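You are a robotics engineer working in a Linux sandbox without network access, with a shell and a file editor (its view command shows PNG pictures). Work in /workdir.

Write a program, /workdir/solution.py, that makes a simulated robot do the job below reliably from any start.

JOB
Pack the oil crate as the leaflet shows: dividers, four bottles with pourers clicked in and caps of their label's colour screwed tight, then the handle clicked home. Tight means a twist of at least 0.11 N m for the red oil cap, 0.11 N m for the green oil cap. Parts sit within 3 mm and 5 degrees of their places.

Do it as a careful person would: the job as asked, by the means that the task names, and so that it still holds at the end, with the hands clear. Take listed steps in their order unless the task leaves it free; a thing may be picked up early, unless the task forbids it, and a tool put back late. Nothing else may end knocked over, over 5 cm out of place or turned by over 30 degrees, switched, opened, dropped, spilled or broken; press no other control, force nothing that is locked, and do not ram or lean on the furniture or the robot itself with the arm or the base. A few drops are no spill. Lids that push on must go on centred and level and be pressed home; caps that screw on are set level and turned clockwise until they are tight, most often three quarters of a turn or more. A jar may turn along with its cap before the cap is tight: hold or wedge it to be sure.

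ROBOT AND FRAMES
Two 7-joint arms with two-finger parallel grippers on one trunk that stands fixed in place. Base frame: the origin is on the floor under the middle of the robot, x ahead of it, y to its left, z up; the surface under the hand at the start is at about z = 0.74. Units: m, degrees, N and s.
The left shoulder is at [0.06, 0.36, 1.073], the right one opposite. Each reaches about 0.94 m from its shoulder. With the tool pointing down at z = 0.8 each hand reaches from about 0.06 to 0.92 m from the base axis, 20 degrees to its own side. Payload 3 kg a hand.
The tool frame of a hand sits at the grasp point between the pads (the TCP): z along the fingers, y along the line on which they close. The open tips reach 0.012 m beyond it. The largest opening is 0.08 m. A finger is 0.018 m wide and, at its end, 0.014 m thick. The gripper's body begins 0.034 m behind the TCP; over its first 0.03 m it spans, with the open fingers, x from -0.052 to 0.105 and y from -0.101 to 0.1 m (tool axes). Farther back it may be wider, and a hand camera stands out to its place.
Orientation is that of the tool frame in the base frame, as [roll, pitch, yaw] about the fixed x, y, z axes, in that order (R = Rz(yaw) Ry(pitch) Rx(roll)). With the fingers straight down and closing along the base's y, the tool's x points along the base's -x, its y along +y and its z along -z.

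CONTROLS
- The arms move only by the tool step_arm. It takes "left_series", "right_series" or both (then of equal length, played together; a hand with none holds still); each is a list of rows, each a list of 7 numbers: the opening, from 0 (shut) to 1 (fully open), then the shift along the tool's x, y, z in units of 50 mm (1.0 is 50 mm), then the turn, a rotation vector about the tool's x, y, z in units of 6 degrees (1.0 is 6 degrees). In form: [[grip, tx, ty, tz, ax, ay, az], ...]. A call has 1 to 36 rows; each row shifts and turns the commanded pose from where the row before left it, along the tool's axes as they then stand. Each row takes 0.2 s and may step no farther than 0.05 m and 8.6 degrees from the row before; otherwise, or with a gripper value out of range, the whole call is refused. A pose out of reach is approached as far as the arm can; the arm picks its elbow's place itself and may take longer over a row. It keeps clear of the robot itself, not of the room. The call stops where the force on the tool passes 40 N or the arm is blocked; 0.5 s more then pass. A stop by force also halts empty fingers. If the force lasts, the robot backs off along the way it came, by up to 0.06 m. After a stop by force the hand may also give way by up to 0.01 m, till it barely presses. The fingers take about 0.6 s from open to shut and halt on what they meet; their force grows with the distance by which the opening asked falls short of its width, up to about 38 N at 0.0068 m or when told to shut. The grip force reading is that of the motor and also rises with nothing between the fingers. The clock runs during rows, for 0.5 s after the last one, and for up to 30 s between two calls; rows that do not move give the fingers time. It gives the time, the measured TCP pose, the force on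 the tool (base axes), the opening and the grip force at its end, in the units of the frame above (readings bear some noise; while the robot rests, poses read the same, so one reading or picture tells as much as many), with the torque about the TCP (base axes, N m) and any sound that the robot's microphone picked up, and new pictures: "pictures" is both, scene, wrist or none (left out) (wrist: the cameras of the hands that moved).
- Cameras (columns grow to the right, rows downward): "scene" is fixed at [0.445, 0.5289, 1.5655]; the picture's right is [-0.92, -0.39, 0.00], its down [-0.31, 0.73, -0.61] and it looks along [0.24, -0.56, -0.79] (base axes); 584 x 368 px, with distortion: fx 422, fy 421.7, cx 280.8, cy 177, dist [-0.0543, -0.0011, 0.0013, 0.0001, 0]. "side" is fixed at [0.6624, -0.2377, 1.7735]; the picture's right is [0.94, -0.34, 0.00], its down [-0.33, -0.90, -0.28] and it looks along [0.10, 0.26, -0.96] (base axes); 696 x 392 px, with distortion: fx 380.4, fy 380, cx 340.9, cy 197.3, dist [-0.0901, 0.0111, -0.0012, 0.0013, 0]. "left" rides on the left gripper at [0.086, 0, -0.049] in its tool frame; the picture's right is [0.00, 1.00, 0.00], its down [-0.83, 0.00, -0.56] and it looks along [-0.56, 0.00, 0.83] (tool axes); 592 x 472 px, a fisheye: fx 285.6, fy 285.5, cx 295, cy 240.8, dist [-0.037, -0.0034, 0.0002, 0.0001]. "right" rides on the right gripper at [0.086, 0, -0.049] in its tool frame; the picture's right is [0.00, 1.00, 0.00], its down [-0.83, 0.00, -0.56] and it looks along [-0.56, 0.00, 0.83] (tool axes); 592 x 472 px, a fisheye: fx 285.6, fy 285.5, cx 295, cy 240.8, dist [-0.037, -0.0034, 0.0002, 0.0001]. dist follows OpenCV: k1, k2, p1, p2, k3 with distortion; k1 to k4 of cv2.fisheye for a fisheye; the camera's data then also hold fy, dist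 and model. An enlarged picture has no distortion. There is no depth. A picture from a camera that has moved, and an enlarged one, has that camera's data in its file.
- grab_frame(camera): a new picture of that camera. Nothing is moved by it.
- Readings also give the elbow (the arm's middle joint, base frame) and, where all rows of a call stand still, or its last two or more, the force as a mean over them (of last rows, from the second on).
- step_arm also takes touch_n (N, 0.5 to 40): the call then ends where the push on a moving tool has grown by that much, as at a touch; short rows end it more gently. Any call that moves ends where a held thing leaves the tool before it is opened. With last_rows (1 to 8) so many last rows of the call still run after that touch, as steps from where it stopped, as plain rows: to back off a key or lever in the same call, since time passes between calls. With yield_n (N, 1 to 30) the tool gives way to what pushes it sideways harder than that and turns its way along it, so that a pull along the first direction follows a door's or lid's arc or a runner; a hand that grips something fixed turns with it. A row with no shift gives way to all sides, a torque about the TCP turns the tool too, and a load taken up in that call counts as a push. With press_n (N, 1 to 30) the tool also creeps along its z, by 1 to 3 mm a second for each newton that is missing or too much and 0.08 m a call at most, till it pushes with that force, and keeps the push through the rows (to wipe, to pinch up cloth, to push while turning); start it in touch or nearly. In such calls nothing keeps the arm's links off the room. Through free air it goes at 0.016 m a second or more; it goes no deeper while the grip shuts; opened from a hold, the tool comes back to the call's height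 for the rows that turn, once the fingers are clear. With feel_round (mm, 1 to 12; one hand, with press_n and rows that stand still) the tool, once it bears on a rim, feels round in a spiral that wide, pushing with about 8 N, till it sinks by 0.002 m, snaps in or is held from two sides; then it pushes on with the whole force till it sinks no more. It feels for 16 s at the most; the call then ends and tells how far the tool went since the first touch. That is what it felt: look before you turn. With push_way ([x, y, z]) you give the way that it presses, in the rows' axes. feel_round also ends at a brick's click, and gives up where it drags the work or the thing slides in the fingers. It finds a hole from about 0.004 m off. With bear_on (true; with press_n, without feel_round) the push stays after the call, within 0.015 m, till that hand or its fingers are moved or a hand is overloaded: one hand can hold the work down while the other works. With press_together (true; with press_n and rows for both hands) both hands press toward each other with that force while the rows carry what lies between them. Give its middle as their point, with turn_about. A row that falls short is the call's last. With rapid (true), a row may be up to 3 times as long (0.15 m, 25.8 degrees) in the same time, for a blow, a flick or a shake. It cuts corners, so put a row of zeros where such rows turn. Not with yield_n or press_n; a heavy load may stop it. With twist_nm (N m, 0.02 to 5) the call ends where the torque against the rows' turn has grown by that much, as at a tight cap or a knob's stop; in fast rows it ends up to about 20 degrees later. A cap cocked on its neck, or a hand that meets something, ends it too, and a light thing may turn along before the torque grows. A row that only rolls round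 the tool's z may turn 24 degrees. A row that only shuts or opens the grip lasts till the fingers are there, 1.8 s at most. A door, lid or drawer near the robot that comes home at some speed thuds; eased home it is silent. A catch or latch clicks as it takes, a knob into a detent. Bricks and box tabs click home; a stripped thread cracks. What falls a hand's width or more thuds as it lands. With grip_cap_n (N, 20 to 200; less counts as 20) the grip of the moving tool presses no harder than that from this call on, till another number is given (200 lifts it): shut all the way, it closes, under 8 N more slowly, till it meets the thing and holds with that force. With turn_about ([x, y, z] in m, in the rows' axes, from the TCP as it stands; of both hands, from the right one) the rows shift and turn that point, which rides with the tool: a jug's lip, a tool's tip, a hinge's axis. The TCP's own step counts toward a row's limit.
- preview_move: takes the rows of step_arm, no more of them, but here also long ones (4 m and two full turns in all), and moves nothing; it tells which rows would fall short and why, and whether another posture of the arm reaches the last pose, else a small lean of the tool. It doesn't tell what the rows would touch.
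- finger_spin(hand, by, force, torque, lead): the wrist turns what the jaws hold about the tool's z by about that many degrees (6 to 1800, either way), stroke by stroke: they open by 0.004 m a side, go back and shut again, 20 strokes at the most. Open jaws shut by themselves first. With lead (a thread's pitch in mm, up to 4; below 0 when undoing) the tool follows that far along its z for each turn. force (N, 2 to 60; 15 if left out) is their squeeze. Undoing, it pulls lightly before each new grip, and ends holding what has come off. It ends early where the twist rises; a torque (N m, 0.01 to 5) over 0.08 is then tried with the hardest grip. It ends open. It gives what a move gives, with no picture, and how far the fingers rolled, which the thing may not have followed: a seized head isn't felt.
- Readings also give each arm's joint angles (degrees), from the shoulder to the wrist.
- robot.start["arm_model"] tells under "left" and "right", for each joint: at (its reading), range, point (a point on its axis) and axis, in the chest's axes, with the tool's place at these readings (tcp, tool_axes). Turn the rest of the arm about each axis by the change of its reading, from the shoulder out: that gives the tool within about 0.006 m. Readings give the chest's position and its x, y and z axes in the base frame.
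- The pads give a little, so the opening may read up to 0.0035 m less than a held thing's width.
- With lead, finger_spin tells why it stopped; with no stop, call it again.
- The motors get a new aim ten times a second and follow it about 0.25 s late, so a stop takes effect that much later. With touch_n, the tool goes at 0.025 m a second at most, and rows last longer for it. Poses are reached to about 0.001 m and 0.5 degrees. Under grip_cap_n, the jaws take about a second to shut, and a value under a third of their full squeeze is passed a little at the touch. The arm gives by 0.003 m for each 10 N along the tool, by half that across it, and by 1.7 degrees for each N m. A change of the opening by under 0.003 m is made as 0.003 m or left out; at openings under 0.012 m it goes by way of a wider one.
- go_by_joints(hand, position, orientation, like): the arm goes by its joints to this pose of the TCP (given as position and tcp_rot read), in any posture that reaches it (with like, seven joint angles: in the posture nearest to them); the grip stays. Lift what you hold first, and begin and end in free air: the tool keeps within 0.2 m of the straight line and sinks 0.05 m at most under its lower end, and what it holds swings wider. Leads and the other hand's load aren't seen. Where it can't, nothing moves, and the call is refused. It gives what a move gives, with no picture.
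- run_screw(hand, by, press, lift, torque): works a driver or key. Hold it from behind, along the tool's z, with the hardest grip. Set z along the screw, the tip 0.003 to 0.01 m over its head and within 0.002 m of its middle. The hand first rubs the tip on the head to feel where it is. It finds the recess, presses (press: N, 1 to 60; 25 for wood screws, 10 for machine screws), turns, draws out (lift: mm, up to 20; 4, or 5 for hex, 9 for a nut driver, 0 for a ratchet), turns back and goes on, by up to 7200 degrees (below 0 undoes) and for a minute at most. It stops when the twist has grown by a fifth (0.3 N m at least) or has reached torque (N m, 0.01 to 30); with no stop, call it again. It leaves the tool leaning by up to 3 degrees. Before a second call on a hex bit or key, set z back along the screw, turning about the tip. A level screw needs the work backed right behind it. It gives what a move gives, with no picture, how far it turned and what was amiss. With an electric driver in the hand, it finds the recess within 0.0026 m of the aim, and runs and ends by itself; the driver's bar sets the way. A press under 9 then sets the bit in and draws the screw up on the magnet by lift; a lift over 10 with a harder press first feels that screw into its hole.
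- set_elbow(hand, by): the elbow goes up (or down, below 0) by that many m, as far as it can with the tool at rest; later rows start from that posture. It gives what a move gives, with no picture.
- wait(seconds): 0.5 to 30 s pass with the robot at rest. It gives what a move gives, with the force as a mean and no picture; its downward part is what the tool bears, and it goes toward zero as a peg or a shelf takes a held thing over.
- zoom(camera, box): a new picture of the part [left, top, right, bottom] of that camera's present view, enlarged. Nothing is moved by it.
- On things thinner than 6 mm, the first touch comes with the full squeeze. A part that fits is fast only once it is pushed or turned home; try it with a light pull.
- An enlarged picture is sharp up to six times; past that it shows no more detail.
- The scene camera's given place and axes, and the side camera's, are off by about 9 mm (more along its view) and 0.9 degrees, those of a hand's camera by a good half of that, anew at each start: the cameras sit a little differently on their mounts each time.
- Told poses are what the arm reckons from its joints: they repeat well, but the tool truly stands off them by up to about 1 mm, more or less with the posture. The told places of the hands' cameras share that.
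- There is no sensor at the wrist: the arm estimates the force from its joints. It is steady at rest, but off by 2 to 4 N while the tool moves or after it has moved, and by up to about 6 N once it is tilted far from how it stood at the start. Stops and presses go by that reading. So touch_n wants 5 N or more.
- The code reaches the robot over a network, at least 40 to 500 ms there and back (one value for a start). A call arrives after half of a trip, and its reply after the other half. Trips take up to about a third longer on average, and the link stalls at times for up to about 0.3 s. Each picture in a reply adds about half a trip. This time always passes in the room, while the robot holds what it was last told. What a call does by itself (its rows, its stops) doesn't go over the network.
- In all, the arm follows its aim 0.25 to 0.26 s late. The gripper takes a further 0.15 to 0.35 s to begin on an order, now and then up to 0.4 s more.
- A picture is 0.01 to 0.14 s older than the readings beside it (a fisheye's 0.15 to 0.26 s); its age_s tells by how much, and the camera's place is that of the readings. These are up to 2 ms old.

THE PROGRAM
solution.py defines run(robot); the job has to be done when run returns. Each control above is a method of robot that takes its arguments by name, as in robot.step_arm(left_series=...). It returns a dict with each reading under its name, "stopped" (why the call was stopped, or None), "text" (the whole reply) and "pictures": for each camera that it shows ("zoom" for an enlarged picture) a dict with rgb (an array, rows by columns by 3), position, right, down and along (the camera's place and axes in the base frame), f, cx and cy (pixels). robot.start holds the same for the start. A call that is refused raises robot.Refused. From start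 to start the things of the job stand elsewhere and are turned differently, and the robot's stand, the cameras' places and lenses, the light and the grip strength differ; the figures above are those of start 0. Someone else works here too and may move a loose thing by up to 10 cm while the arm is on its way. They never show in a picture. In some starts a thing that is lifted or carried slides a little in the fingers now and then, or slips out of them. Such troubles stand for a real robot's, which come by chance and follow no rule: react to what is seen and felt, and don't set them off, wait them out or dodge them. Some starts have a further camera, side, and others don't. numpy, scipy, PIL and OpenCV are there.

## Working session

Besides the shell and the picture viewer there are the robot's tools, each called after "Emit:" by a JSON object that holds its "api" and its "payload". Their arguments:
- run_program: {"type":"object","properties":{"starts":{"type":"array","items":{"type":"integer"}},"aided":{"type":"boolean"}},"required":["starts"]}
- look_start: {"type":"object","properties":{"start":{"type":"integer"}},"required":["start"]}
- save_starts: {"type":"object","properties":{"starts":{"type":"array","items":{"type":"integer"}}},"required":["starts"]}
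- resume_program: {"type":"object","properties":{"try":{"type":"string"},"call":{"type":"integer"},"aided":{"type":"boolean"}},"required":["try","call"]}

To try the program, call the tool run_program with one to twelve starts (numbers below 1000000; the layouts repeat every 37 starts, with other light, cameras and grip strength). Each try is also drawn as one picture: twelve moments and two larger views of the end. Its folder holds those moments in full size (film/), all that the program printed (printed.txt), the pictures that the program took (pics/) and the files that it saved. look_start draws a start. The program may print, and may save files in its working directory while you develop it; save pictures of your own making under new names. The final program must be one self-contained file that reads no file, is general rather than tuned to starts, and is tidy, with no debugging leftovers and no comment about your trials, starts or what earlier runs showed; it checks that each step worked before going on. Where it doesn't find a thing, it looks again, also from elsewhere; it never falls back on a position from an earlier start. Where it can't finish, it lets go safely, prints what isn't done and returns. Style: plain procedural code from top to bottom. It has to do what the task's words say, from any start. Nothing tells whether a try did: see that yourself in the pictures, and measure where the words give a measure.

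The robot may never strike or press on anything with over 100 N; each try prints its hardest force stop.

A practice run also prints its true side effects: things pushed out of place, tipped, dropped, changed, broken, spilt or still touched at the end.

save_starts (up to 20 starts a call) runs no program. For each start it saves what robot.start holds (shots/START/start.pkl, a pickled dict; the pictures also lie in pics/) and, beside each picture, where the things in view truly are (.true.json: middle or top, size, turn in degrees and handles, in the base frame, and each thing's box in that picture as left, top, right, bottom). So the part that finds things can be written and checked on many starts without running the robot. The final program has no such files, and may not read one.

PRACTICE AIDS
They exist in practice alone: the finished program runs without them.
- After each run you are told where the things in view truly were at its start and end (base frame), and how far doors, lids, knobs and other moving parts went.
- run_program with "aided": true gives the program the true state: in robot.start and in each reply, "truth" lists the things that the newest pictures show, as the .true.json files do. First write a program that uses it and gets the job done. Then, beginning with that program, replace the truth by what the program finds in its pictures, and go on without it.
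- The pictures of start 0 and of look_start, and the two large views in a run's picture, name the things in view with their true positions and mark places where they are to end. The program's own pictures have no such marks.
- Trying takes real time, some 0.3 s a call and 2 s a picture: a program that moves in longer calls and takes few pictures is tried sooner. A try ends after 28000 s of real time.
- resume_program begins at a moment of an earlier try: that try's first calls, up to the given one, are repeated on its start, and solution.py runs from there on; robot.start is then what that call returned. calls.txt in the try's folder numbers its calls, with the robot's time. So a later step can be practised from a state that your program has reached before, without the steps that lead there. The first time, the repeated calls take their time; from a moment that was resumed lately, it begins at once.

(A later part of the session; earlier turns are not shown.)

```bash
cd /workdir && sed -n 1,520p solution.py
```

```text
"""Packs the oil crate: dividers, bottles, pourers, caps, then the handle.

The hand cameras are calibrated on the fingers and the crate. Parts are found by
colour in several views and measured by fitting their edges, before each grip and
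again in the hand. Each step is checked by depth, force and sight. Units: m, degrees.
"""
from contextlib import suppress
from dataclasses import dataclass
from itertools import product
from types import SimpleNamespace

import cv2
import numpy as np
from scipy.spatial import cKDTree
from scipy.spatial.transform import Rotation

HANDS = ("left", "right")
SHOULDER = {"left": np.array([0.06, 0.36, 1.073]), "right": np.array([0.06, -0.36, 1.073])}
TABLE = 0.74
TRAY = TABLE + 0.005
UP = np.array([0.0, 0.0, 1.0])

# All that the program knows while it runs; run() fills it.
world = SimpleNamespace()


@dataclass(eq=False)
class Thing:
    kind: str
    pose: np.ndarray
    holder: str = None          # the hand that holds it
    grip: np.ndarray = None     # its pose in the axes of that hand's tool
    origin: np.ndarray = None   # its pose before it was last taken
    seat: object = None         # where it is packed


def amended(record, **changes):
    return SimpleNamespace(**{**vars(record), **changes})


# ---------------------------------------------------------------- poses

def vec(*values):
    return np.array(values, float)


def heading(yaw):
    return vec(np.cos(np.radians(yaw)), np.sin(np.radians(yaw)), 0)


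def bearing(v):
    return np.degrees(np.arctan2(v[1], v[0]))


def wrap(angle, period=360):
    return (angle + period / 2) % period - period / 2


def frame(place=(0, 0, 0), turn=(0, 0, 0)):
    """A 4 x 4 pose from a place and a rotation vector in degrees."""
    pose = np.eye(4)
    pose[:3, :3] = Rotation.from_rotvec(np.radians(turn)).as_matrix()
    pose[:3, 3] = place
    return pose


def frames(places, turns):
    poses = np.tile(np.eye(4), (len(places), 1, 1))
    poses[:, :3, :3], poses[:, :3, 3] = turns.as_matrix(), places
    return poses


def upright(x, y, z, yaw=0.0):
    return frame((x, y, z), (0, 0, yaw))


def inverse(pose):
    return np.linalg.inv(pose)


def apply(pose, points):
    return np.asarray(points) @ pose[:3, :3].T + pose[:3, 3]


def shifted(pose, by):
    return frame(by) @ pose


def turn_of(pose):
    return np.degrees(Rotation.from_matrix(pose[:3, :3]).as_rotvec())


def turn_between(first, second):
    """The shortest turn from one direction to another, as a rotation vector."""
    axis = np.cross(first, second)
    return axis / (np.linalg.norm(axis) + 1e-12) * np.degrees(np.arccos(np.clip(first @ second, -1, 1)))


def tilt_of(pose):
    return np.degrees(np.arccos(np.clip(pose[2, 2], -1, 1)))


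def slant_of(pose):
    return min(tilt_of(pose), 180 - tilt_of(pose))


def yaw_of(pose):
    return bearing(pose[:3, 0])


def apart(a, b):
    """Level distance between the places of two poses."""
    return np.linalg.norm(a[:2, 3] - b[:2, 3])


def grid(*axes):
    return np.stack(np.meshgrid(*axes, indexing="ij"), -1).reshape(-1, len(axes))


def span(half, step):
    count = round(half / step)
    return np.arange(-count, count + 1) * step


# ---------------------------------------------------------------- shapes of the parts

def prism(polygon, low, high, tint, pose=np.eye(4), smooth=False):
    """A convex solid: a polygon in mm, counter-clockwise, drawn out along z."""
    polygon, low, high = np.array(polygon) / 1000, low / 1000, high / 1000
    count = len(polygon)
    sides = np.roll(polygon, -1, axis=0) - polygon
    normals = np.c_[sides[:, 1], -sides[:, 0], np.zeros(count)]
    normals = np.vstack([normals / np.linalg.norm(normals, axis=1)[:, None], -UP, UP]) @ pose[:3, :3].T
    foot = apply(pose, np.c_[polygon, np.full(count, low)])
    top = apply(pose, np.c_[polygon, np.full(count, high)])
    edges = []
    for i in range(count):
        j = (i + 1) % count
        edges += [(foot[i], foot[j], normals[i], normals[-2], False),
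                  (top[i], top[j], normals[i], normals[-1], False),
                  (foot[j], top[j], normals[i], normals[j], smooth)]
    offsets = (normals * np.vstack([foot, foot[:1], top[:1]])).sum(1)
    return SimpleNamespace(normals=normals, offsets=offsets, edges=edges, tint=tint, corners=np.vstack([foot, top]))


def block(xs, ys, zs, tint=None, pose=np.eye(4)):
    (x0, x1), (y0, y1) = sorted(xs), sorted(ys)
    return prism([(x0, y0), (x1, y0), (x1, y1), (x0, y1)], *sorted(zs), tint, pose)


def drum(radius, low, high, tint, pose=np.eye(4)):
    return prism([radius * heading(a)[:2] for a in np.arange(0, 360, 15)], low, high, tint, pose, True)


def rounded(half, radius, low, high, tint):
    polygon = [(half - radius) * 2 ** 0.5 * heading(45 + k)[:2] + radius * heading(k + a)[:2]
               for k in (0, 90, 180, 270) for a in (0, 30, 60, 90)]
    return prism(polygon, low, high, tint, smooth=True)


def depth_in(solid, points):
    return (solid.offsets - points @ solid.normals.T).min(-1)


def shape(solids, step):
    """Samples the edges of some solids, and fills them with points; solids without a tint show no edge."""
    rows, tints = [], []
    for solid in solids:
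        for a, b, first, second, smooth in solid.edges if solid.tint else ():
            length = np.linalg.norm(b - a)
            count = max(1, round(length / step), min(4, int(length / 0.0012)) * (len(solid.edges) < 20))
            points = a + ((np.arange(count) + 0.5) / count)[:, None] * (b - a)
            for other in solids:
                if other is not solid and other.tint:
                    points = points[depth_in(other, points) < -1e-5]
            rows += [np.r_[point, (b - a) / length, first, second, smooth] for point in points]
            tints += [solid.tint] * len(points)
    rows = np.array(rows)
    corners = np.vstack([solid.corners for solid in solids])
    low, high = corners.min(0), corners.max(0)
    cloud = grid(*[np.linspace(a + 1e-4, b - 1e-4, int((b - a) / 0.009) + 2) for a, b in zip(low, high)])
    cloud = cloud[np.any([depth_in(solid, cloud) > 0 for solid in solids], axis=0)]
    return SimpleNamespace(solids=solids, points=rows[:, :3], tangents=rows[:, 3:6],
                           faces=(rows[:, 6:9], rows[:, 9:12]), smooth=rows[:, 12] > 0,
                           tints=np.array(tints), main_tint=max(sorted(set(tints) - {"any"}), key=tints.count),
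                           low=low, high=high, middle=(low + high) / 2,
                           hull=block(*1000 * np.array([low, high]).T), cloud=np.vstack([cloud, corners]))


def crate_shape():
    """The sockets lie on its x axis."""
    solids = [block((-52, 52), (-52, 52), (0, 8))]
    for k in range(4):
        side = upright(0, 0, 0, 90 * k)
        solids += [block((51.2, 60), (3.1, 60), (0, 66), "pine", side),
                   block((51.2, 60), (-51.2, -3.1), (0, 66), "pine", side),
                   block((54.9, 60), (-3.1, 3.1), (0, 66), "pine", side)]
        if k % 2 == 0:
            solids += [block((67, 70.5), (-14.3, 14.3), (31, 60), "brass", side),
                       block((60, 67), (10.3, 14.3), (31, 60), "brass", side),
                       block((60, 67), (-14.3, -10.3), (31, 60), "brass", side)]
    return shape(solids, 0.005)


def divider_shape():
    """The slot opens toward its z axis."""
    half = [(3, 0), (54, 0), (54, 56), (5, 56), (3, 54)]
    halves = [prism(half, -2.5, 2.5, "pine", upright(0, 0, 0, yaw) @ frame(turn=(90, 0, 0))) for yaw in (0, 180)]
    return shape(halves + [block((-3, 3), (-2.5, 2.5), (0, 28), "pine")], 0.005)


def bottle_shape(colour):
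    """The white labels face along its y axis."""
    labels = [block((-17, 17), (side * 22, side * 23.3), (40.5, 70.5), "any") for side in (1, -1)]
    return shape([rounded(22.5, 8, 0, 98, None), drum(15, 98, 112, None), drum(12.4, 112, 128, "glass"),
                  drum(8, 128.02, 128.04, "any"), rounded(23, 8, 28, 80, colour)] + labels, 0.004)


def cap_shape(colour):
    """Its glossy ends mirror the room; the mouth tells the lower one."""
    return shape([drum(12.25, -0.04, -0.02, "any"), drum(16, 0, 0.5, "any"), drum(16, 0.5, 29, colour),
                  drum(15.4, 29, 30, "any")], 0.004)


def handle_shape():
    bar = frame((0, 0, 0.15), (0, 90, 0))
    return shape([block((60.5, 66), (-9, 9), (0, 160), "walnut"), block((-66, -60.5), (-9, 9), (0, 160), "walnut"),
                  drum(6.5, -60.5, 60.5, "walnut", bar)], 0.005)


SHAPES = {
    "crate": crate_shape(),
    "divider": divider_shape(),
    "red bottle": bottle_shape("red"),
    "green bottle": bottle_shape("green"),
    "pourer": shape([drum(6.2, 0, 1.5, None), drum(7.7, 1.5, 9, "white"), drum(11.4, 9, 12, "white"),
                     drum(6.6, 12, 23, "white"), drum(3, 23.02, 23.04, "any")], 0.003),
    "red cap": cap_shape("red"),
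    "green cap": cap_shape("green"),
    "handle": handle_shape(),
}


# ---------------------------------------------------------------- pictures

NOMINAL_MOUNT = frame((0.086, 0, -0.049), (0, -34.2, 0)) @ frame(turn=(0, 0, 90))

# Straight edges of one finger in the tool's axes, from its pad's face, in mm.
FINGER_EDGES = np.array([
    [9.16, 9.4, 6.41, 9.29, 9.35, -2.83], [5.43, 8.07, -6.46, -4.68, 8.04, -6.53],
    [-8.2, 6.41, -6.3, -8.2, 1.87, -6.2], [8.55, 11.28, 9.56, 8.55, 2.15, 9.56],
    [9.19, 14.31, 6.6, 9.3, 14.3, -1.83], [9.84, 16.43, -8.41, 10.83, 22.9, -19.71],
    [11.02, 25.12, -25.31, 11.1, 25.09, -31.1], [-8.18, 9.37, -9.53, -9.32, 14.47, -17.98]]) / 1000
PALM_EDGE = np.array([[14.8, -60, -35.1, 14.8, 60, -35.1]]) / 1000


def make_view(hand, picture, place, width):
    """A picture as logarithmic brightness and two hues, with the pose of the tool that took it."""
    axes = np.column_stack([picture["right"], picture["down"], picture["along"]])
    tool = frame(place)
    tool[:3, :3] = Rotation.from_matrix(axes @ NOMINAL_MOUNT[:3, :3].T).as_matrix()
    mix = np.array([[0.33, 1, 0], [0.45, -1, 1], [0.22, 0, -1]], np.float32)
    image = cv2.GaussianBlur(np.log(picture["rgb"].astype(np.float32) + 20) @ mix, (0, 0), 0.8)
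    return SimpleNamespace(hand=hand, image=image, tool=tool, width=width, maps={},
                           focal=vec(picture["f"], picture.get("fy", picture["f"])),
                           middle=vec(picture["cx"], picture["cy"]),
                           lens=picture["dist"] if picture.get("model") == "fisheye" else None)


def camera_of(view):
    return view.tool @ world.mount[view.hand]


def pixels(view, points):
    """Where points given in the camera's axes show in its picture."""
    if view.lens is None:
        scale = 1 / np.maximum(points[..., 2], 1e-4)
    else:
        radius = np.hypot(points[..., 0], points[..., 1]) + 1e-9
        angle = np.arctan2(radius, points[..., 2])
        scale = angle * np.polyval([*view.lens[3::-1], 1], angle * angle) / radius
    return view.middle + view.focal * points[..., :2] * scale[..., None]


def project(view, points):
    return pixels(view, apply(inverse(camera_of(view)), points))


def in_picture(view, spots):
    rows, columns = view.image.shape[:2]
    inside = (spots.min(-1) > 5) & (spots[..., 0] < columns - 6) & (spots[..., 1] < rows - 6)
    return inside if view.lens is None else inside & (np.linalg.norm(spots - view.middle, axis=-1) < 282)


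def sample(image, spots):
    rows = spots.reshape(len(spots), -1, 2).astype(np.float32, copy=False)
    values = cv2.remap(image, rows, None, cv2.INTER_LINEAR, borderMode=cv2.BORDER_REPLICATE)
    return values.reshape(spots.shape[:-1] + image.shape[2:])


def hidden(eye, points, solids):
    """Which points lie behind one of the solids, seen from the eye."""
    rays = points - eye
    reach = 1 - 0.0006 / np.linalg.norm(rays, axis=1)
    behind = np.zeros(len(points), bool)
    for solid in solids:
        room, speed = solid.offsets - 5e-5 - solid.normals @ eye, rays @ solid.normals.T
        steps = room / np.where(abs(speed) < 1e-12, 1e-12, speed)
        enter = np.where(speed <= -1e-12, steps, 0).max(1)
        behind |= enter < np.minimum(np.where(speed > -1e-12, steps, 1).min(1), reach)
    return behind


def hand_solids(width):
    half = 500 * width
    solids = [block((-34, 22), (-105, 105), (-130, -33))]
    for side in (1, -1):
        solids += [block((-10, 10), (side * half, side * (half + 16)), (-8, 11)),
                   block((-12, 12), (side * (half + 7), side * (half + 27)), (-34, -8))]
    return solids


def behind_hand(view, points):
    return hidden(world.mount[view.hand][:3, 3], apply(inverse(view.tool), points), hand_solids(view.width))


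def ramp(values, zero, one):
    return np.clip((values - zero) / (one - zero), 0, 1)


def band(values, rise_from, rise_to, fall_from, fall_to):
    return ramp(values, rise_from, rise_to) * ramp(values, fall_to, fall_from)


def tint_map(view, tint):
    """How much each pixel looks like a material, judged against the wood of the table."""
    if tint not in view.maps:
        light, red, yellow = np.moveaxis(view.image - world.wood[view.hand], 2, 0)
        pale = band(red, -0.3, -0.22, -0.1, -0.05) * ramp(yellow, -0.07, -0.13)
        if tint == "red":
            likeness = ramp(red, 0.2, 0.4) * ramp(yellow - 0.3 * red, -0.14, -0.24)
        elif tint == "green":
            likeness = ramp(red, -0.2, -0.36)
        elif tint == "white":
            likeness = pale * (0.6 + 0.4 * ramp(light, -0.5, -0.2))
        elif tint == "pine":
            likeness = band(red, 0.035, 0.075, 0.3, 0.38) * band(yellow, -0.04, 0.02, 0.26, 0.34)
        elif tint == "walnut":
            dark = ramp(light, 0.25, -0.05)
            likeness = ramp(red + 0.4 * yellow, 0.03, 0.08) * ramp(red, 0.42, 0.32) * dark * ramp(yellow, 0.34, 0.26)
        elif tint == "brass":
            likeness = ramp(yellow - red, 0.05, 0.16) * ramp(red, -0.2, -0.12)
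        elif tint == "glass":
            likeness = band(red, -0.26, -0.18, -0.06, -0.02) * ramp(yellow, -0.1, -0.04) * ramp(light, -0.9, -0.6)
        elif tint == "table":
            likeness = ramp(abs(red), 0.1, 0.06) * ramp(abs(yellow - 0.01), 0.12, 0.07) * ramp(light, -0.6, -0.4)
        elif tint == "tray":
            likeness = ramp(light, -0.2, -0.35) * ramp(yellow, -0.08, -0.14)
        elif tint == "bright":
            likeness = light + 2 * yellow
        else:
            likeness = np.ones_like(light)
        view.maps[tint] = likeness.astype(np.float32)
    return view.maps[tint]


# ---------------------------------------------------------------- fitting edges

def pose_in(thing, view):
    """Where a thing was when the picture was taken: a held one rides with its tool."""
    return view.tool @ thing.grip if thing.holder == view.hand else thing.pose


def in_sight(view, points, apart_from):
    """Which points are in the picture and behind neither the hand nor a known thing."""
    eye = camera_of(view)[:3, 3]
    seen = in_picture(view, project(view, points)) & ~behind_hand(view, points)
    for other in world.things:
        if other is not apart_from and seen.any():
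            back = inverse(pose_in(other, view))
            own_eye, own_points = apply(back, eye), apply(back, points)
            near = seen & hidden(own_eye, own_points, [SHAPES[other.kind].hull])
            if near.any():
                seen[near] = ~hidden(own_eye, own_points[near], SHAPES[other.kind].solids)
    return seen


def outline(view, thing, pose, limit=400):
    """Samples of the edges that the thing would show at this pose, in its own axes."""
    model = SHAPES[thing.kind]
    eye = apply(inverse(pose), camera_of(view)[:3, 3])
    first, second = [((eye - model.points) * face).sum(1) > 0 for face in model.faces]
    keep = np.flatnonzero(np.where(model.smooth, first != second, first | second))
    keep = keep[~hidden(eye, model.points[keep], model.solids)]
    keep = keep[in_sight(view, apply(pose, model.points[keep]), thing)]
    keep = keep[np.unique(np.linspace(0, len(keep) - 1, min(limit, len(keep))).astype(int))]
    return SimpleNamespace(view=view, points=model.points[keep], tangents=model.tangents[keep], tints=model.tints[keep],
                           inward=-(model.faces[0] + model.faces[1])[keep], crease=(first & second)[keep])


def trace(edges, pose):
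    """Pixel places of edge samples at a pose in the camera's axes, and their normals toward the inside."""
    spots = pixels(edges.view, apply(pose, edges.points))
    along = pixels(edges.view, apply(pose, edges.points + 1e-4 * edges.tangents)) - spots
    inward = pixels(edges.view, apply(pose, edges.points + 1e-4 * edges.inward)) - spots
    normals = along[:, ::-1] * [1, -1] / (np.linalg.norm(along, axis=1)[:, None] + 1e-12)
    return spots, normals * np.where((normals * inward).sum(1) < 0, -1, 1)[:, None]


def tint_at(edges, spots):
    likeness = np.zeros(spots.shape[:-1], np.float32)
    for tint in set(edges.tints):
        likeness[edges.tints == tint] = sample(tint_map(edges.view, tint), spots[edges.tints == tint])
    return likeness


def contrast(edges, spots, normals, gap):
    """The step across each sample, and how well the colours on its two sides suit the thing."""
    image = edges.view.image
    spots, near, far = [values.astype(np.float32) for values in (spots, gap * normals, np.maximum(gap, 2.5) * normals)]
    step = np.sqrt((sample(image, spots + near) - sample(image, spots - near)) ** 2 @ np.ones(3, np.float32))
    inner, outer = tint_at(edges, spots + far), tint_at(edges, spots - far)
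    either = edges.crease[:, None] | (edges.tints == "any")[:, None]
    return step, 0.15 + 0.85 * np.where(either, np.maximum(inner, outer), inner * (1 - 0.4 * outer))


def slopes(all_edges, poses, values, free):
    """How the samples' pixels move with each of the free values."""
    moved = []
    for nudged in [values] + [values + 1e-5 * np.eye(len(values))[k] for k in free]:
        moved.append(np.vstack([pixels(edges.view, apply(pose, edges.points))
                                for edges, pose in zip(all_edges, poses(nudged))]))
    rates = (np.stack(moved[1:], -1) - moved[0][..., None]) / 1e-5
    return np.split(rates, np.cumsum([len(edges.points) for edges in all_edges])[:-1])


def search(all_edges, poses, values, ranges):
    """Tries a grid of values within the ranges and returns those under which the edges show best."""
    free = np.flatnonzero(ranges)
    count = {1: 20, 2: 12, 3: 7, 4: 4}[len(free)]
    tries = grid(*[span(ranges[k], ranges[k] / count) for k in free])
    score = np.zeros(len(tries))
    for edges, pose, rates in zip(all_edges, poses(values), slopes(all_edges, poses, values, free)):
        spots, normals = trace(edges, pose)
        stride = np.linalg.norm(np.einsum("nik,ni->nk", rates, normals) * ranges[free] / count, axis=1)
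        gap = np.clip(0.7 * stride, 1.3, 8)[:, None, None]
        step, suits = contrast(edges, spots[:, None] + tries @ rates.swapaxes(1, 2), normals[:, None], gap)
        score += ramp(stride, 0, 0.3 * stride.max() + 1e-9) @ (step / (step + 0.15) * suits)
    best = values.copy()
    best[free] += tries[np.argmax(score * (1 - 0.03 * ((tries / ranges[free]) ** 2).sum(1)))]
    return best


def nearest_edge(edges, pose, window):
    """Offset in pixels to the likeliest edge across each sample, and a weight for it."""
    spots, normals = trace(edges, pose)
    offsets = span(2 * window + 1, 0.5)
    line = spots[:, None] + normals[:, None] * offsets[:, None]
    sideways = normals[:, None, ::-1] * [1, -1]
    step, suits = np.mean([contrast(edges, line + k * sideways, normals[:, None], 1.0) for k in (-1.2, 0, 1.2)], axis=0)
    peak = (step >= np.roll(step, -1, 1)) & (step > np.roll(step, 1, 1))
    peak[:, [0, -1]] = False
    merit = peak * suits * step / (step + 0.15) * np.exp(-0.5 * (offsets / window) ** 2)
    best = np.clip(merit.argmax(1), 1, len(offsets) - 2)
    rows = np.arange(len(best))
    before, top, after = step[rows, best - 1], step[rows, best], step[rows, best + 1]
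    offset = offsets[best] + peak[rows, best] * 0.25 * (before - after) / np.minimum(before - 2 * top + after, -1e-6)
    return offset, peak[rows, best] * suits[rows, best] * ramp(top, 0.025, 0.1), normals


def settle(all_edges, poses, values, spreads, windows):
    """Robust least squares on the edges; returns the values and the share of the samples that agree."""
    free = np.flatnonzero(spreads)
    values, start = values.copy(), values[free]
    for window in windows:
        found = [nearest_edge(edges, pose, window) for edges, pose in zip(all_edges, poses(values))]
        offset, weight, normals = [np.concatenate(part) for part in zip(*found)]
        rates = np.einsum("nik,ni->nk", np.vstack(slopes(all_edges, poses, values, free)), normals)
        stiffness, change = 1 / spreads[free] ** 2, np.zeros(len(free))
        for scale in (1, 0.6, 0.4):
            weighted = rates.T * weight / (1 + ((offset - rates @ change) / (window * scale)) ** 2) ** 2
            pull = weighted @ offset + stiffness * (start - values[free])
            change = np.linalg.solve(weighted @ rates + np.diag(stiffness), pull)
        values[free] += change
    return values, np.mean(weight * ramp(abs(offset - rates @ change), 2.0, 1.0))


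def fit_pose(thing, views, ranges, spreads, pivot=None):
    """Fits a thing to its edges. Ranges and spreads are shifts and turns in the pivot's axes.

    Returns the pose (of a held thing: in the tool's axes), how well it fits, and how many samples told.
    """
    pose = thing.grip if thing.holder else thing.pose
    pivot = frame(apply(pose, SHAPES[thing.kind].middle)) if pivot is None else pivot
    bases = [pose_in(thing, view) @ inverse(pose) for view in views]
    ranges, spreads = np.array(ranges, float), np.array(spreads, float)
    quality = count = 0
    for scale in (1, 0.25, 0):
        if scale and not ranges.any():
            continue
        limit = 40 + 120 // len(views) if scale else 400
        seen = [(outline(view, thing, base @ pose, limit), inverse(camera_of(view)) @ base)
                for view, base in zip(views, bases)]
        seen = [(edges, lens) for edges, lens in seen if len(edges.points) > 5]
        if not seen:
            return pose, 0, 0

        def moved(values):
            return pivot @ frame(values[:3], values[3:]) @ inverse(pivot) @ pose

        def poses(values):
            changed = moved(values)
            return [lens @ changed for _, lens in seen]

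        all_edges = [edges for edges, _ in seen]
        if scale:
            values = search(all_edges, poses, np.zeros(6), ranges * scale)
        else:
            values, quality = settle(all_edges, poses, np.zeros(6), spreads, (3, 2, 1.5))
            count = sum(len(edges.points) for edges in all_edges)
```

```bash
cd /workdir && sed -n 521,1000p solution.py
```

```text
        pose = moved(values)
    return pose, quality, count


def finger_edges(view, with_palm):
    half = vec(0, view.width / 2, 0, 0, view.width / 2, 0)
    lines = [(FINGER_EDGES + half) * [1, side, 1, 1, side, 1] for side in (1, -1)] + [PALM_EDGE] * (2 * with_palm)
    starts, ends = np.vstack(lines)[:, :3], np.vstack(lines)[:, 3:]
    points = np.vstack([starts + part * (ends - starts) for part in np.linspace(0, 1, 6)])
    tangents = np.tile((ends - starts) / np.linalg.norm(ends - starts, axis=1)[:, None], (6, 1))
    seen = in_picture(view, pixels(view, apply(inverse(world.mount[view.hand]), points)))
    return SimpleNamespace(view=view, points=points[seen], tangents=tangents[seen], inward=tangents[seen],
                           tints=np.full(seen.sum(), "any"), crease=np.ones(seen.sum(), bool))


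def remounted(hand, values):
    """The camera's mount after a shift, and a turn about the grasp point."""
    return frame(values[:3], values[3:6]) @ world.mount[hand]


def calibrate_on_fingers(hand, views):
    for ranges in (vec(0.018, 0.014, 0.024, 0, 0, 0), vec(0.004, 0.004, 0.004, 0, 0, 0), None):
        all_edges = [finger_edges(view, True) for view in views]

        def poses(values):
            return [inverse(remounted(hand, values))] * len(views)

        if ranges is None:
            spreads = vec(0.01, 0.01, 0.01, 0.6, 0.6, 0.6)
            values, _ = settle(all_edges, poses, np.zeros(6), spreads, (3, 2, 1.5, 1.2, 1.2))
        else:
            values = search(all_edges, poses, np.zeros(6), ranges)
        world.mount[hand] = remounted(hand, values)


def calibrate_on_crate(hand, views):
    """Trims the mount so that the fingers still fit and all views agree on one place of the crate."""
    crate = world.crate
    on_fingers = [finger_edges(view, False) for view in views]
    on_crate = [edges for edges in (outline(view, crate, crate.pose) for view in views) if len(edges.points) > 30]

    def poses(values):
        back = inverse(remounted(hand, values))
        pose = crate.pose @ frame(values[6:9], (0, 0, values[9]))
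        return [back] * len(on_fingers) + [back @ inverse(edges.view.tool) @ pose for edges in on_crate]

    spreads = vec(0.001, 0.001, 0.001, 0.4, 0.4, 0.4, 0.002, 0.002, 0.001, 1)
    values, _ = settle(on_fingers + on_crate, poses, np.zeros(10), spreads, (2.5, 2, 1.5, 1.2, 1.2))
    world.mount[hand] = remounted(hand, values)


def measure_wood(hand, views):
    """The colour that this hand's camera gives the table."""
    points = grid(np.arange(0.58, 0.9, 0.01), np.arange(-0.5, 0.45, 0.01), [TABLE])
    colours = np.vstack([sample(view.image, project(view, points))[in_sight(view, points, None)] for view in views])
    light, red, yellow = colours.T
    wooden = (light > np.percentile(light, 40)) & (yellow > 0.12) & (yellow < 0.5) & (abs(red - 0.15) < 0.17)
    world.wood[hand] = np.median(colours[wooden], axis=0)


# ---------------------------------------------------------------- finding things

CELL = 0.002
AREA = ((0.38, 1.08), (-0.78, 0.62))

# For each kind, the usual ways for it to rest: its turn, the period of its yaw, and telling cuts (height, tint).
RESTS = {
    "crate": [((0, 0, 0), 180, [(0.057, "pine"), (0.05, "brass")])],
    "red bottle": [((0, 0, 0), 180, [(0.124, "glass"), (0.045, "red")])],
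    "green bottle": [((0, 0, 0), 180, [(0.124, "glass"), (0.045, "green")])],
    "handle": [((0, 0, 0), 180, [(0.15, "walnut"), (0.11, "walnut"), (0.06, "walnut")]),
               ((180, 0, 0), 180, [(0.15, "walnut"), (0.1, "walnut"), (0.01, "walnut")]),
               ((0, 90, 0), 360, [(0.129, "walnut"), (0.08, "walnut"), (0.003, "walnut")]),
               ((90, 0, 0), 360, [(0.009, "walnut")])],
    "divider": [((roll, 0, 0), 180, [(0.052, "pine"), (0.035, "pine")]) for roll in (0, 180)],
    "red cap": [((0, 0, 0), 0, [(0.026, "red")]), ((0, 90, 0), 360, [(0.016, "red")])],
    "green cap": [((0, 0, 0), 0, [(0.026, "green")]), ((0, 90, 0), 360, [(0.016, "green")])],
    "pourer": [((0, tilt, 0), 360 * (tilt > 0), [(0.0105, "white")]) for tilt in (0, 64, 90, 112)],
}
COUNTS = {"crate": 1, "red bottle": 2, "green bottle": 2, "handle": 1, "divider": 2,
          "red cap": 2, "green cap": 2, "pourer": 4}

# The quality of a fit from which on a thing counts as still there, as newly found, and as needing no better fit.
FAIR_FIT = {"crate": 0.45, "bottle": 0.33, "handle": 0.35, "divider": 0.38, "cap": 0.38, "pourer": 0.4}
GOOD_FIT = {"crate": 0.45, "bottle": 0.35, "handle": 0.48, "divider": 0.5, "cap": 0.55, "pourer": 0.55}
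CLEAR_FIT = {"crate": 0.72, "bottle": 0.45, "handle": 0.55, "divider": 0.65, "cap": 0.7, "pourer": 0.7}


def family(thing):
    return thing.kind.split()[-1]


def middle_of(thing):
    return apply(thing.pose, SHAPES[thing.kind].middle)


def cloud_of(thing):
    return apply(thing.pose, SHAPES[thing.kind].cloud)


def resting(kind, turn):
    """The pose of a kind that rests on z = 0 with this turn, its middle over the origin."""
    pose = frame(turn=turn)
    middle = apply(pose, SHAPES[kind].middle)
    return shifted(pose, (-middle[0], -middle[1], -apply(pose, SHAPES[kind].cloud)[:, 2].min()))


def cells_of(area):
    xs, ys = [np.arange(low, high, CELL) for low, high in area]
    return grid(xs, ys, [0.0]).reshape(len(xs), len(ys), 3)


def layer(views, cells, tint, height):
    """The mean likeness to a tint over the views in a level cut through the room, and the weight of those views."""
    total, weights = np.zeros(cells.shape[:2], np.float32), np.zeros(cells.shape[:2], np.float32)
    coarse = cells[::4, ::4] + height * UP

    def spread_out(values):
        to_fine = np.array([[0.25, 0, 0], [0, 0.25, 0]])
        return cv2.warpAffine(values.astype(np.float32), to_fine, total.shape[::-1],
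                              flags=cv2.INTER_LINEAR | cv2.WARP_INVERSE_MAP, borderMode=cv2.BORDER_REPLICATE)

    for view in views:
        rays = apply(inverse(view.tool), coarse) - world.mount[view.hand][:3, 3]
        spots = project(view, coarse)
        clear = in_picture(view, spots) & (rays[..., 2] > -0.85 * rays[..., 0])
        weight = spread_out(clear / (1 + (np.linalg.norm(rays, axis=-1) / 0.4) ** 4))
        total += weight * cv2.remap(tint_map(view, tint), spread_out(spots), None, cv2.INTER_LINEAR)
        weights += weight
    return total / (weights + 0.1), weights


def stencil(kind, pose, height, tint):
    """A kernel that favours the tint in a cut through the thing, and disfavours it round about."""
    model = SHAPES[kind]
    reach = span(np.linalg.norm(model.high - model.low) / 2 + 0.016, CELL)
    points = apply(inverse(pose), grid(reach, reach, [height]))
    inside, solid = np.zeros(len(points), bool), np.zeros(len(points), bool)
    for part in model.solids:
        within = depth_in(part, points) > 0
        solid |= within
        inside |= within & (part.tint == tint)
    inside, solid = [mask.reshape(len(reach), -1).astype(np.uint8) for mask in (inside, solid)]
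    if kind == "crate":
        solid = cv2.morphologyEx(solid, cv2.MORPH_CLOSE, np.ones((55, 55), np.uint8), borderValue=0)
    distance = cv2.distanceTransform(1 - solid, cv2.DIST_L2, 3) * CELL
    around = (distance > 0.005) & (distance < 0.014)
    return (inside / inside.sum() - 0.8 * around / around.sum()).astype(np.float32)


def guesses(kind, views, area, limit):
    """Likely poses of a kind, grouped by place, best first."""
    cells = cells_of(area)
    maps = []
    for turn, period, cuts in RESTS[kind]:
        rest = resting(kind, turn)
        layers = [(layer(views, cells, tint, TABLE + 0.003 + height)[0], stencil(kind, rest, height, tint))
                  for height, tint in cuts]
        yaws = np.arange(0, period, 6 if kind in ("crate", "divider", "handle") else 20) if period else [0]
        best, best_yaw = np.full(cells.shape[:2], -1.0), np.zeros(cells.shape[:2])
        for yaw in yaws:
            score = 0
            for likeness, kernel in layers:
                spin = cv2.getRotationMatrix2D(((len(kernel) - 1) / 2,) * 2, float(yaw), 1)
                match = cv2.filter2D(likeness, -1, cv2.warpAffine(kernel, spin, kernel.shape))
                score = score + np.log(np.maximum(match, 0) + 0.05)
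            score = np.exp(score / len(layers)) - 0.05
            best_yaw[score > best] = yaw
            best = np.maximum(best, score)
        maps.append((rest, best, best_yaw))
    behind_trays = cells[..., 0] > max((tray[0, 3] + TRAY_HALF[0] + 0.01 for tray in world.trays), default=np.inf)
    one_place = {"handle": 0.06, "crate": 0.03, "divider": 0.03}.get(kind, 0.016)
    for _ in range(limit):
        overall = np.max([best for _, best, _ in maps], axis=0)
        top = np.unravel_index((overall * np.where(behind_trays, 0.3, 1)).argmax(), overall.shape)
        if overall[top] < 0.08:
            return
        near = np.linalg.norm(cells - cells[top], axis=2) < one_place
        poses = []
        for rest, best, best_yaw in maps:
            peak = np.unravel_index((best * near).argmax(), near.shape)
            if best[peak] > 0.6 * overall[top]:
                poses.append(upright(*cells[peak][:2], level_at(cells[peak]), best_yaw[peak]) @ rest)
            best[near] = 0
        yield poses


def is_round(thing):
    return family(thing) in ("cap", "pourer")


def nearest_views(thing, views, count):
    points = cloud_of(thing)[::7]
    merit = [in_sight(view, points, thing).mean() * view.focal[0]
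             / np.linalg.norm(camera_of(view)[:3, 3] - middle_of(thing)) for view in views]
    return [views[k] for k in np.argsort(merit)[::-1][:count] if merit[k] > 0.3 * max(merit)]


def fit_resting(thing, views, shift, turn, rise=0.002):
    """Fits a thing that rests on a level surface; returns its pose and the quality of the fit."""
    slant = slant_of(thing.pose)
    turn = 0 if is_round(thing) and slant < 10 else turn
    sway = 6 if thing.kind == "divider" and slant < 20 and not thing.seat else 0
    pivot = upright(*middle_of(thing) - (0.022 * UP if sway else 0), yaw_of(thing.pose))
    ranges, spreads = (shift, shift, 0, sway * (len(views) < 3), 0, turn), (0.005, 0.005, rise, sway / 3, 0, turn)
    pose, quality, count = fit_pose(thing, views, ranges, spreads, pivot)
    return pose, quality * min(1, count / 30)


def is_inside_another(thing):
    core = middle_of(thing) + 0.5 * (cloud_of(thing) - middle_of(thing))
    return any((depth_in(SHAPES[other.kind].hull, apply(inverse(other.pose), core)) > 0).mean() > 0.25
               for other in world.things)


def turned_in_place(kind, pose, turn):
    """The pose after a turn about the thing's middle, in its own axes."""
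    return pose @ frame(SHAPES[kind].middle, turn) @ frame(-SHAPES[kind].middle)


def look_alikes(kind, pose):
    """The poses that a guess can't tell from its own."""
    if "bottle" in kind:
        turns = [(0, 0, 45), (0, 0, 90), (0, 0, 135)]
    elif slant_of(pose) > 20:
        turns = [180 * pose[2, :3]]
    else:
        turns = [(180, 0, 0)] * (kind.split()[-1] in ("cap", "pourer", "handle"))
    return [pose] + [turned_in_place(kind, pose, turn) for turn in turns]


def judge(kind, poses, views):
    """Fits each guess at one place, and returns the best as a thing with the quality of its fit."""
    best, best_quality = None, -1
    for pose in poses:
        thing = Thing(kind, pose)
        if is_inside_another(thing):
            continue
        turn = 8 if kind in ("crate", "divider", "handle") else 25
        thing.pose, quality = fit_resting(thing, nearest_views(thing, views, 4), 0.008, turn)
        quality += 0.04 * (tilt_of(pose) < 10 and is_round(thing))
        if quality > best_quality and not is_inside_another(thing):
            best, best_quality = thing, quality
    return best, best_quality


def resting_fits(views, kind, area, hints):
    """Things of a kind that rest in a usual way, or as hinted, each with the quality of its fit."""
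    for pose in hints:
        yield judge(kind, [pose], views)
    for poses in guesses(kind, views, area, 2 * missing_count(kind) + 5):
        yield judge(kind, [alike for pose in poses for alike in look_alikes(kind, pose)], views)


def unexplained(view, tints):
    """A copy of the view in which the known things speak neither for these tints nor much against them."""
    maps = {tint: tint_map(view, tint).copy() for tint in tints}
    for thing in world.things:
        for solid in SHAPES[thing.kind].solids:
            spots = project(view, apply(pose_in(thing, view), solid.corners))
            for likeness in maps.values():
                cv2.fillConvexPoly(likeness, cv2.convexHull(spots.astype(np.int32)), 0.25)
    return amended(view, maps=maps)


def likely_places(views, model, area, limit):
    """Places above the table where a patch of the model's main tint stands out, best first."""
    cells, heights = cells_of(area), TABLE + np.arange(0.005, 0.13, 0.01)
    patch = (min(12, int(model.high[2] / 2 / CELL)),) * 2
    layers = [layer(views, cells, model.main_tint, height)[0] for height in heights]
    merit = np.array([cv2.blur(cut, patch) - 0.8 * cv2.blur(cut, (6 * patch[0],) * 2) for cut in layers])
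    for _ in range(limit):
        level, *top = np.unravel_index(merit.argmax(), merit.shape)
        yield cells[tuple(top)] + heights[level] * UP
        merit[:, np.linalg.norm(cells - cells[tuple(top)], axis=2) < 0.06] = -1


def silhouette_scores(model, views, poses, gap):
    """For many poses at once: how well the tints show just inside the model's contours, and not just outside."""
    pick = np.flatnonzero(model.tints != "any")[::len(model.points) // (150 if model.smooth.any() else 60)]
    points, faces = model.points[pick], [face[pick] for face in model.faces]
    outward = gap * sum(faces) / np.linalg.norm(sum(faces), axis=1)[:, None]
    sides = [np.c_[points + side * outward, np.ones(len(points))].astype(np.float32) for side in (-1, 1)]
    scores = []
    for view in views:
        seen = (inverse(camera_of(view)) @ poses)[:, :3].astype(np.float32)
        eyes = -np.einsum("nij,ni->nj", seen[:, :, :3], seen[:, :, 3])
        first, second = [eyes @ face.T > (points * face).sum(1) for face in faces]
        for tint, likeness in view.maps.items():
            rows, columns = np.nonzero((first != second) & (model.tints[pick] == tint))
            spots = [pixels(view, (side @ seen.swapaxes(1, 2))[rows, columns])[:, ::-1] for side in sides]
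            last = np.array(likeness.shape) - 1
            inner, outer = [likeness[tuple(np.rint(spot).astype(int).clip(0, last).T)] for spot in spots]
            total = np.bincount(rows, inner * (1 - 0.8 * outer), len(poses))
            scores.append(total / (np.bincount(rows, minlength=len(poses)) + 1))
    lowest = (poses[:, 2, :3] @ model.cloud[::5].T).min(1) + poses[:, 2, 3]
    return np.mean(scores, axis=0) * ramp(lowest - TABLE, -0.02, -0.003)


def breed_pose(model, views, place):
    """The best pose of a model at a place and its score, bred from random ones by ever smaller changes."""
    dice, count, brood = np.random.default_rng(0), 6000, 20
    points = model.points[model.tints == model.main_tint]
    anchors = points.mean(0) + 0.8 * dice.random((count, 1)) ** 2 * (dice.choice(points, count) - points.mean(0))
    turns = Rotation.from_quat(dice.normal(size=(count, 4)))
    poses = frames(dice.normal(place, 0.008, (count, 3)) - turns.apply(anchors), turns)
    scores = silhouette_scores(model, views, poses, 0.007)
    for kept, spread in zip((200, 120, 80, 60, 40, 30, 20, 20), np.geomspace(1, 0.2, 8)):
        poses = np.repeat(poses[np.argsort(-scores)[:kept]], brood, axis=0)
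        changes = spread * dice.normal(size=(len(poses), 6))
        changes[::brood] = 0
        nudges = frames(model.middle + 0.006 * changes[:, :3], Rotation.from_rotvec(0.2 * changes[:, 3:]))
        poses = poses @ nudges @ frame(-model.middle)
        scores = silhouette_scores(model, views, poses, 0.002 + 0.005 * spread)
        best = scores.reshape(kept, brood).argmax(1) + brood * np.arange(kept)
        poses, scores = poses[best], scores[best]
    return poses[scores.argmax()], scores.max()


def fit_freely(thing, views):
    """Fits a thing that may lie or lean in any way; returns the quality of the fit, less a handicap."""
    spin = 0 if is_round(thing) else 1
    wide = [(0.016, 0.016, 0.016, 0, 0, 0), (0, 0, 0, 14, 8, 12)] if thing.kind == "handle" else []
    for ranges in wide + [(0.005, 0.005, 0.005, 0, 0, 0), (0, 0, 0, 8, 8, 12 * spin), (0,) * 6]:
        pivot = thing.pose @ frame(SHAPES[thing.kind].middle)
        thing.pose, quality, count = fit_pose(thing, views, ranges, (0.005, 0.005, 0.005, 5, 5, 5 * spin), pivot)
    return quality * min(1, count / 30) - 0.06


def is_supported(thing):
    """Tells whether a thing lies on the table or on a known thing, and not in the air."""
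    points = cloud_of(thing)
    others = cKDTree(np.vstack([cloud_of(other) for other in world.things]))
    return points[:, 2].min() < TABLE + 0.022 or others.query(points)[0].min() < 0.008


def best_of(rated, count):
    return [item for item, _ in sorted(rated, key=lambda both: -both[1])[:count]]


def fallen_fits(views, kind, area, hints):
    """Things of a kind that lie or lean in any way, or about as hinted, each with the quality of its fit."""
    model = SHAPES[kind]
    masked = [unexplained(view, set(model.tints) - {"any"}) for view in views]
    bred = [breed_pose(model, nearest_views(Thing(kind, frame(place - model.middle)), masked, 5) or masked, place)
            for place in likely_places(masked, model, area, 8)]
    poses = list(hints)
    for pose in best_of(bred, 3):
        poses += look_alikes(kind, pose) if "bottle" in kind else [pose, turned_in_place(kind, pose, (180, 0, 0))]
    for pose in poses:
        thing = Thing(kind, pose)
        yield thing, fit_freely(thing, nearest_views(thing, views, 5)) * is_supported(thing)


def area_around(place, reach):
    return [(middle - reach, middle + reach) for middle in place[:2]]


def missing_count(kind):
    return COUNTS[kind] - sum(thing.kind == kind for thing in world.things)


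def accept(fits, least):
    """Adds the best new thing among the fits to the known ones, if it fits well enough; returns those added."""
    for thing, quality in sorted(fits, key=lambda fit: -fit[1]):
        if thing and quality > least[family(thing)] and not is_inside_another(thing):
            world.things.append(thing)
            return [thing]
    return []


def find_missing(views, kind, area=AREA, hints=()):
    """Looks in the views for the things of a kind that aren't known; adds and returns those found.

    A big part that fits a usual rest only fairly may in truth have fallen, so the better fit decides.
    Parts are added one by one, since a neighbour that isn't known yet misleads the search for a fallen one.
    """
    known, fits = len(world.things), []
    for fit in resting_fits(views, kind, area, hints) if missing_count(kind) else ():
        fits.append(fit)
        accept([fit], CLEAR_FIT)
        if not missing_count(kind):
            break
    while missing_count(kind):
        if kind.split()[-1] in ("cap", "pourer") and accept(fits, GOOD_FIT):
            continue
        if kind != "crate":
            near_misses = [(thing.pose, quality) for thing, quality in fits if thing and not is_inside_another(thing)]
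            fits += fallen_fits(views, kind, area, [*hints, *best_of(near_misses, 3)])
        if not accept(fits, GOOD_FIT):
            break
    return world.things[known:]


# ---------------------------------------------------------------- the table and its trays

TRAY_HALF = vec(0.15, 0.125)

# Half sizes and heights of the stands in which some parts come.
STANDS = {"divider": ((0.04, 0.012), 0.017), "handle": ((0.076, 0.018), 0.03)}


def find_trays(views, cells):
    dark = layer(views, cells, "tray", TABLE + 0.008)[0]
    reach = span(0.23, CELL)
    points = grid(reach, reach, [0.0])
    yaws, scores = np.arange(-15, 16, 1.5), []
    for yaw in yaws:
        outside = (abs(apply(upright(0, 0, 0, -yaw), points)[:, :2]) - TRAY_HALF).max(1).reshape(len(reach), -1)
        kernel = (-np.sign(outside) * (abs(outside) < 0.02)).astype(np.float32)
        scores.append(cv2.filter2D(dark, -1, kernel / kernel.clip(0).sum(), borderType=cv2.BORDER_CONSTANT))
    scores, trays = np.array(scores), []
    for _ in range(2):
        turn, *place = np.unravel_index(scores.argmax(), scores.shape)
        if scores.max() < 0.3:
            break
        trays.append(upright(*cells[tuple(place)][:2], TABLE, yaws[turn]))
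        scores[:, np.linalg.norm(cells - cells[tuple(place)], axis=2) < 0.24] = 0
    return trays


def off_tray(points):
    """Level distance from the nearest tray's outline; below zero on a tray."""
    distances = [(abs(apply(inverse(tray), points)[..., :2]) - TRAY_HALF).max(-1) for tray in world.trays]
    return np.min(distances + [np.ones(points.shape[:-1])], axis=0)


def level_at(points):
    return np.where(off_tray(points) < 0, TRAY, TABLE)[()]


def room_at(points):
    """How far the level surface goes on around each point."""
    return sample(world.room, (points[..., 1::-1] - (AREA[1][0], AREA[0][0])) / CELL)


def map_table(views):
    """Maps where there is level room, and what stands in the hands' way besides the parts."""
    cells = cells_of(AREA)
    outside = off_tray(cells)
    xs, ys = cells[..., 0], cells[..., 1]
    across = (ys[0] > ys[outside < 0].min() - 0.14) & (ys[0] < ys[outside < 0].max() + 0.14)
    wood = layer(views, cells, "table", TABLE)[0]
    profile = np.median((wood + layer(views, cells, "bright", TABLE)[0])[:, across], axis=1)
    before_trays = abs(xs[2:-2, 0] - xs[outside < 0].min() + 0.08) < 0.075
    front = xs[2:-2, 0][np.argmax((profile[4:] - profile[:-4]) * before_trays)]

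    parts = np.vstack([cloud_of(thing) for thing in world.things])
    near_part = cKDTree(parts[:, :2]).query(cells[..., :2], distance_upper_bound=0.03)[0] < 0.03
    strange = ((wood < 0.3) & (outside > 0.006) & ~near_part & (xs > front)).astype(np.uint8)
    strange = cv2.blur(strange.astype(np.float32), (21, 21)) > 0.5
    heights = np.minimum(0.01 + 1.2 * CELL * np.cumsum(strange, axis=0), 0.22) * strange
    heights[(outside > -0.012) & (outside < 0.002)] = 0.012
    for pose, half, height in world.stands:
        heights[(abs(apply(inverse(pose), cells)[..., :2]) < half).all(-1)] = height

    level = (heights == 0) & (xs > front) & (xs < xs[outside < 0].max()) & across
    world.room = cv2.distanceTransform(np.pad(level, 1).astype(np.uint8), cv2.DIST_L2, 5)[1:-1, 1:-1] * CELL
    world.fixtures = (cells + (TABLE + heights)[..., None] * UP)[::4, ::4][heights[::4, ::4] > 0]


# ---------------------------------------------------------------- moving the arms

HOME = {"left": (0.45, 0.45, 1.08), "right": (0.45, -0.45, 1.08)}
USUAL_POSTURE = [0, -25, 0, 144, 0, 62, 0]
SIDE = {"left": 1, "right": -1}
OTHER = {"left": "right", "right": "left"}
FINGERS_DOWN = frame(turn=(0, 180, 0))
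FULL_OPENING = 0.08


class Trouble(Exception):
    """A step went wrong; a fresh look at the table may show how to go on."""


def tool_of(hand):
    pose = frame(world.reading[hand + "_position"])
    pose[:3, :3] = Rotation.from_euler("xyz", world.reading[hand + "_tcp_rot"], degrees=True).as_matrix()
    return pose
```

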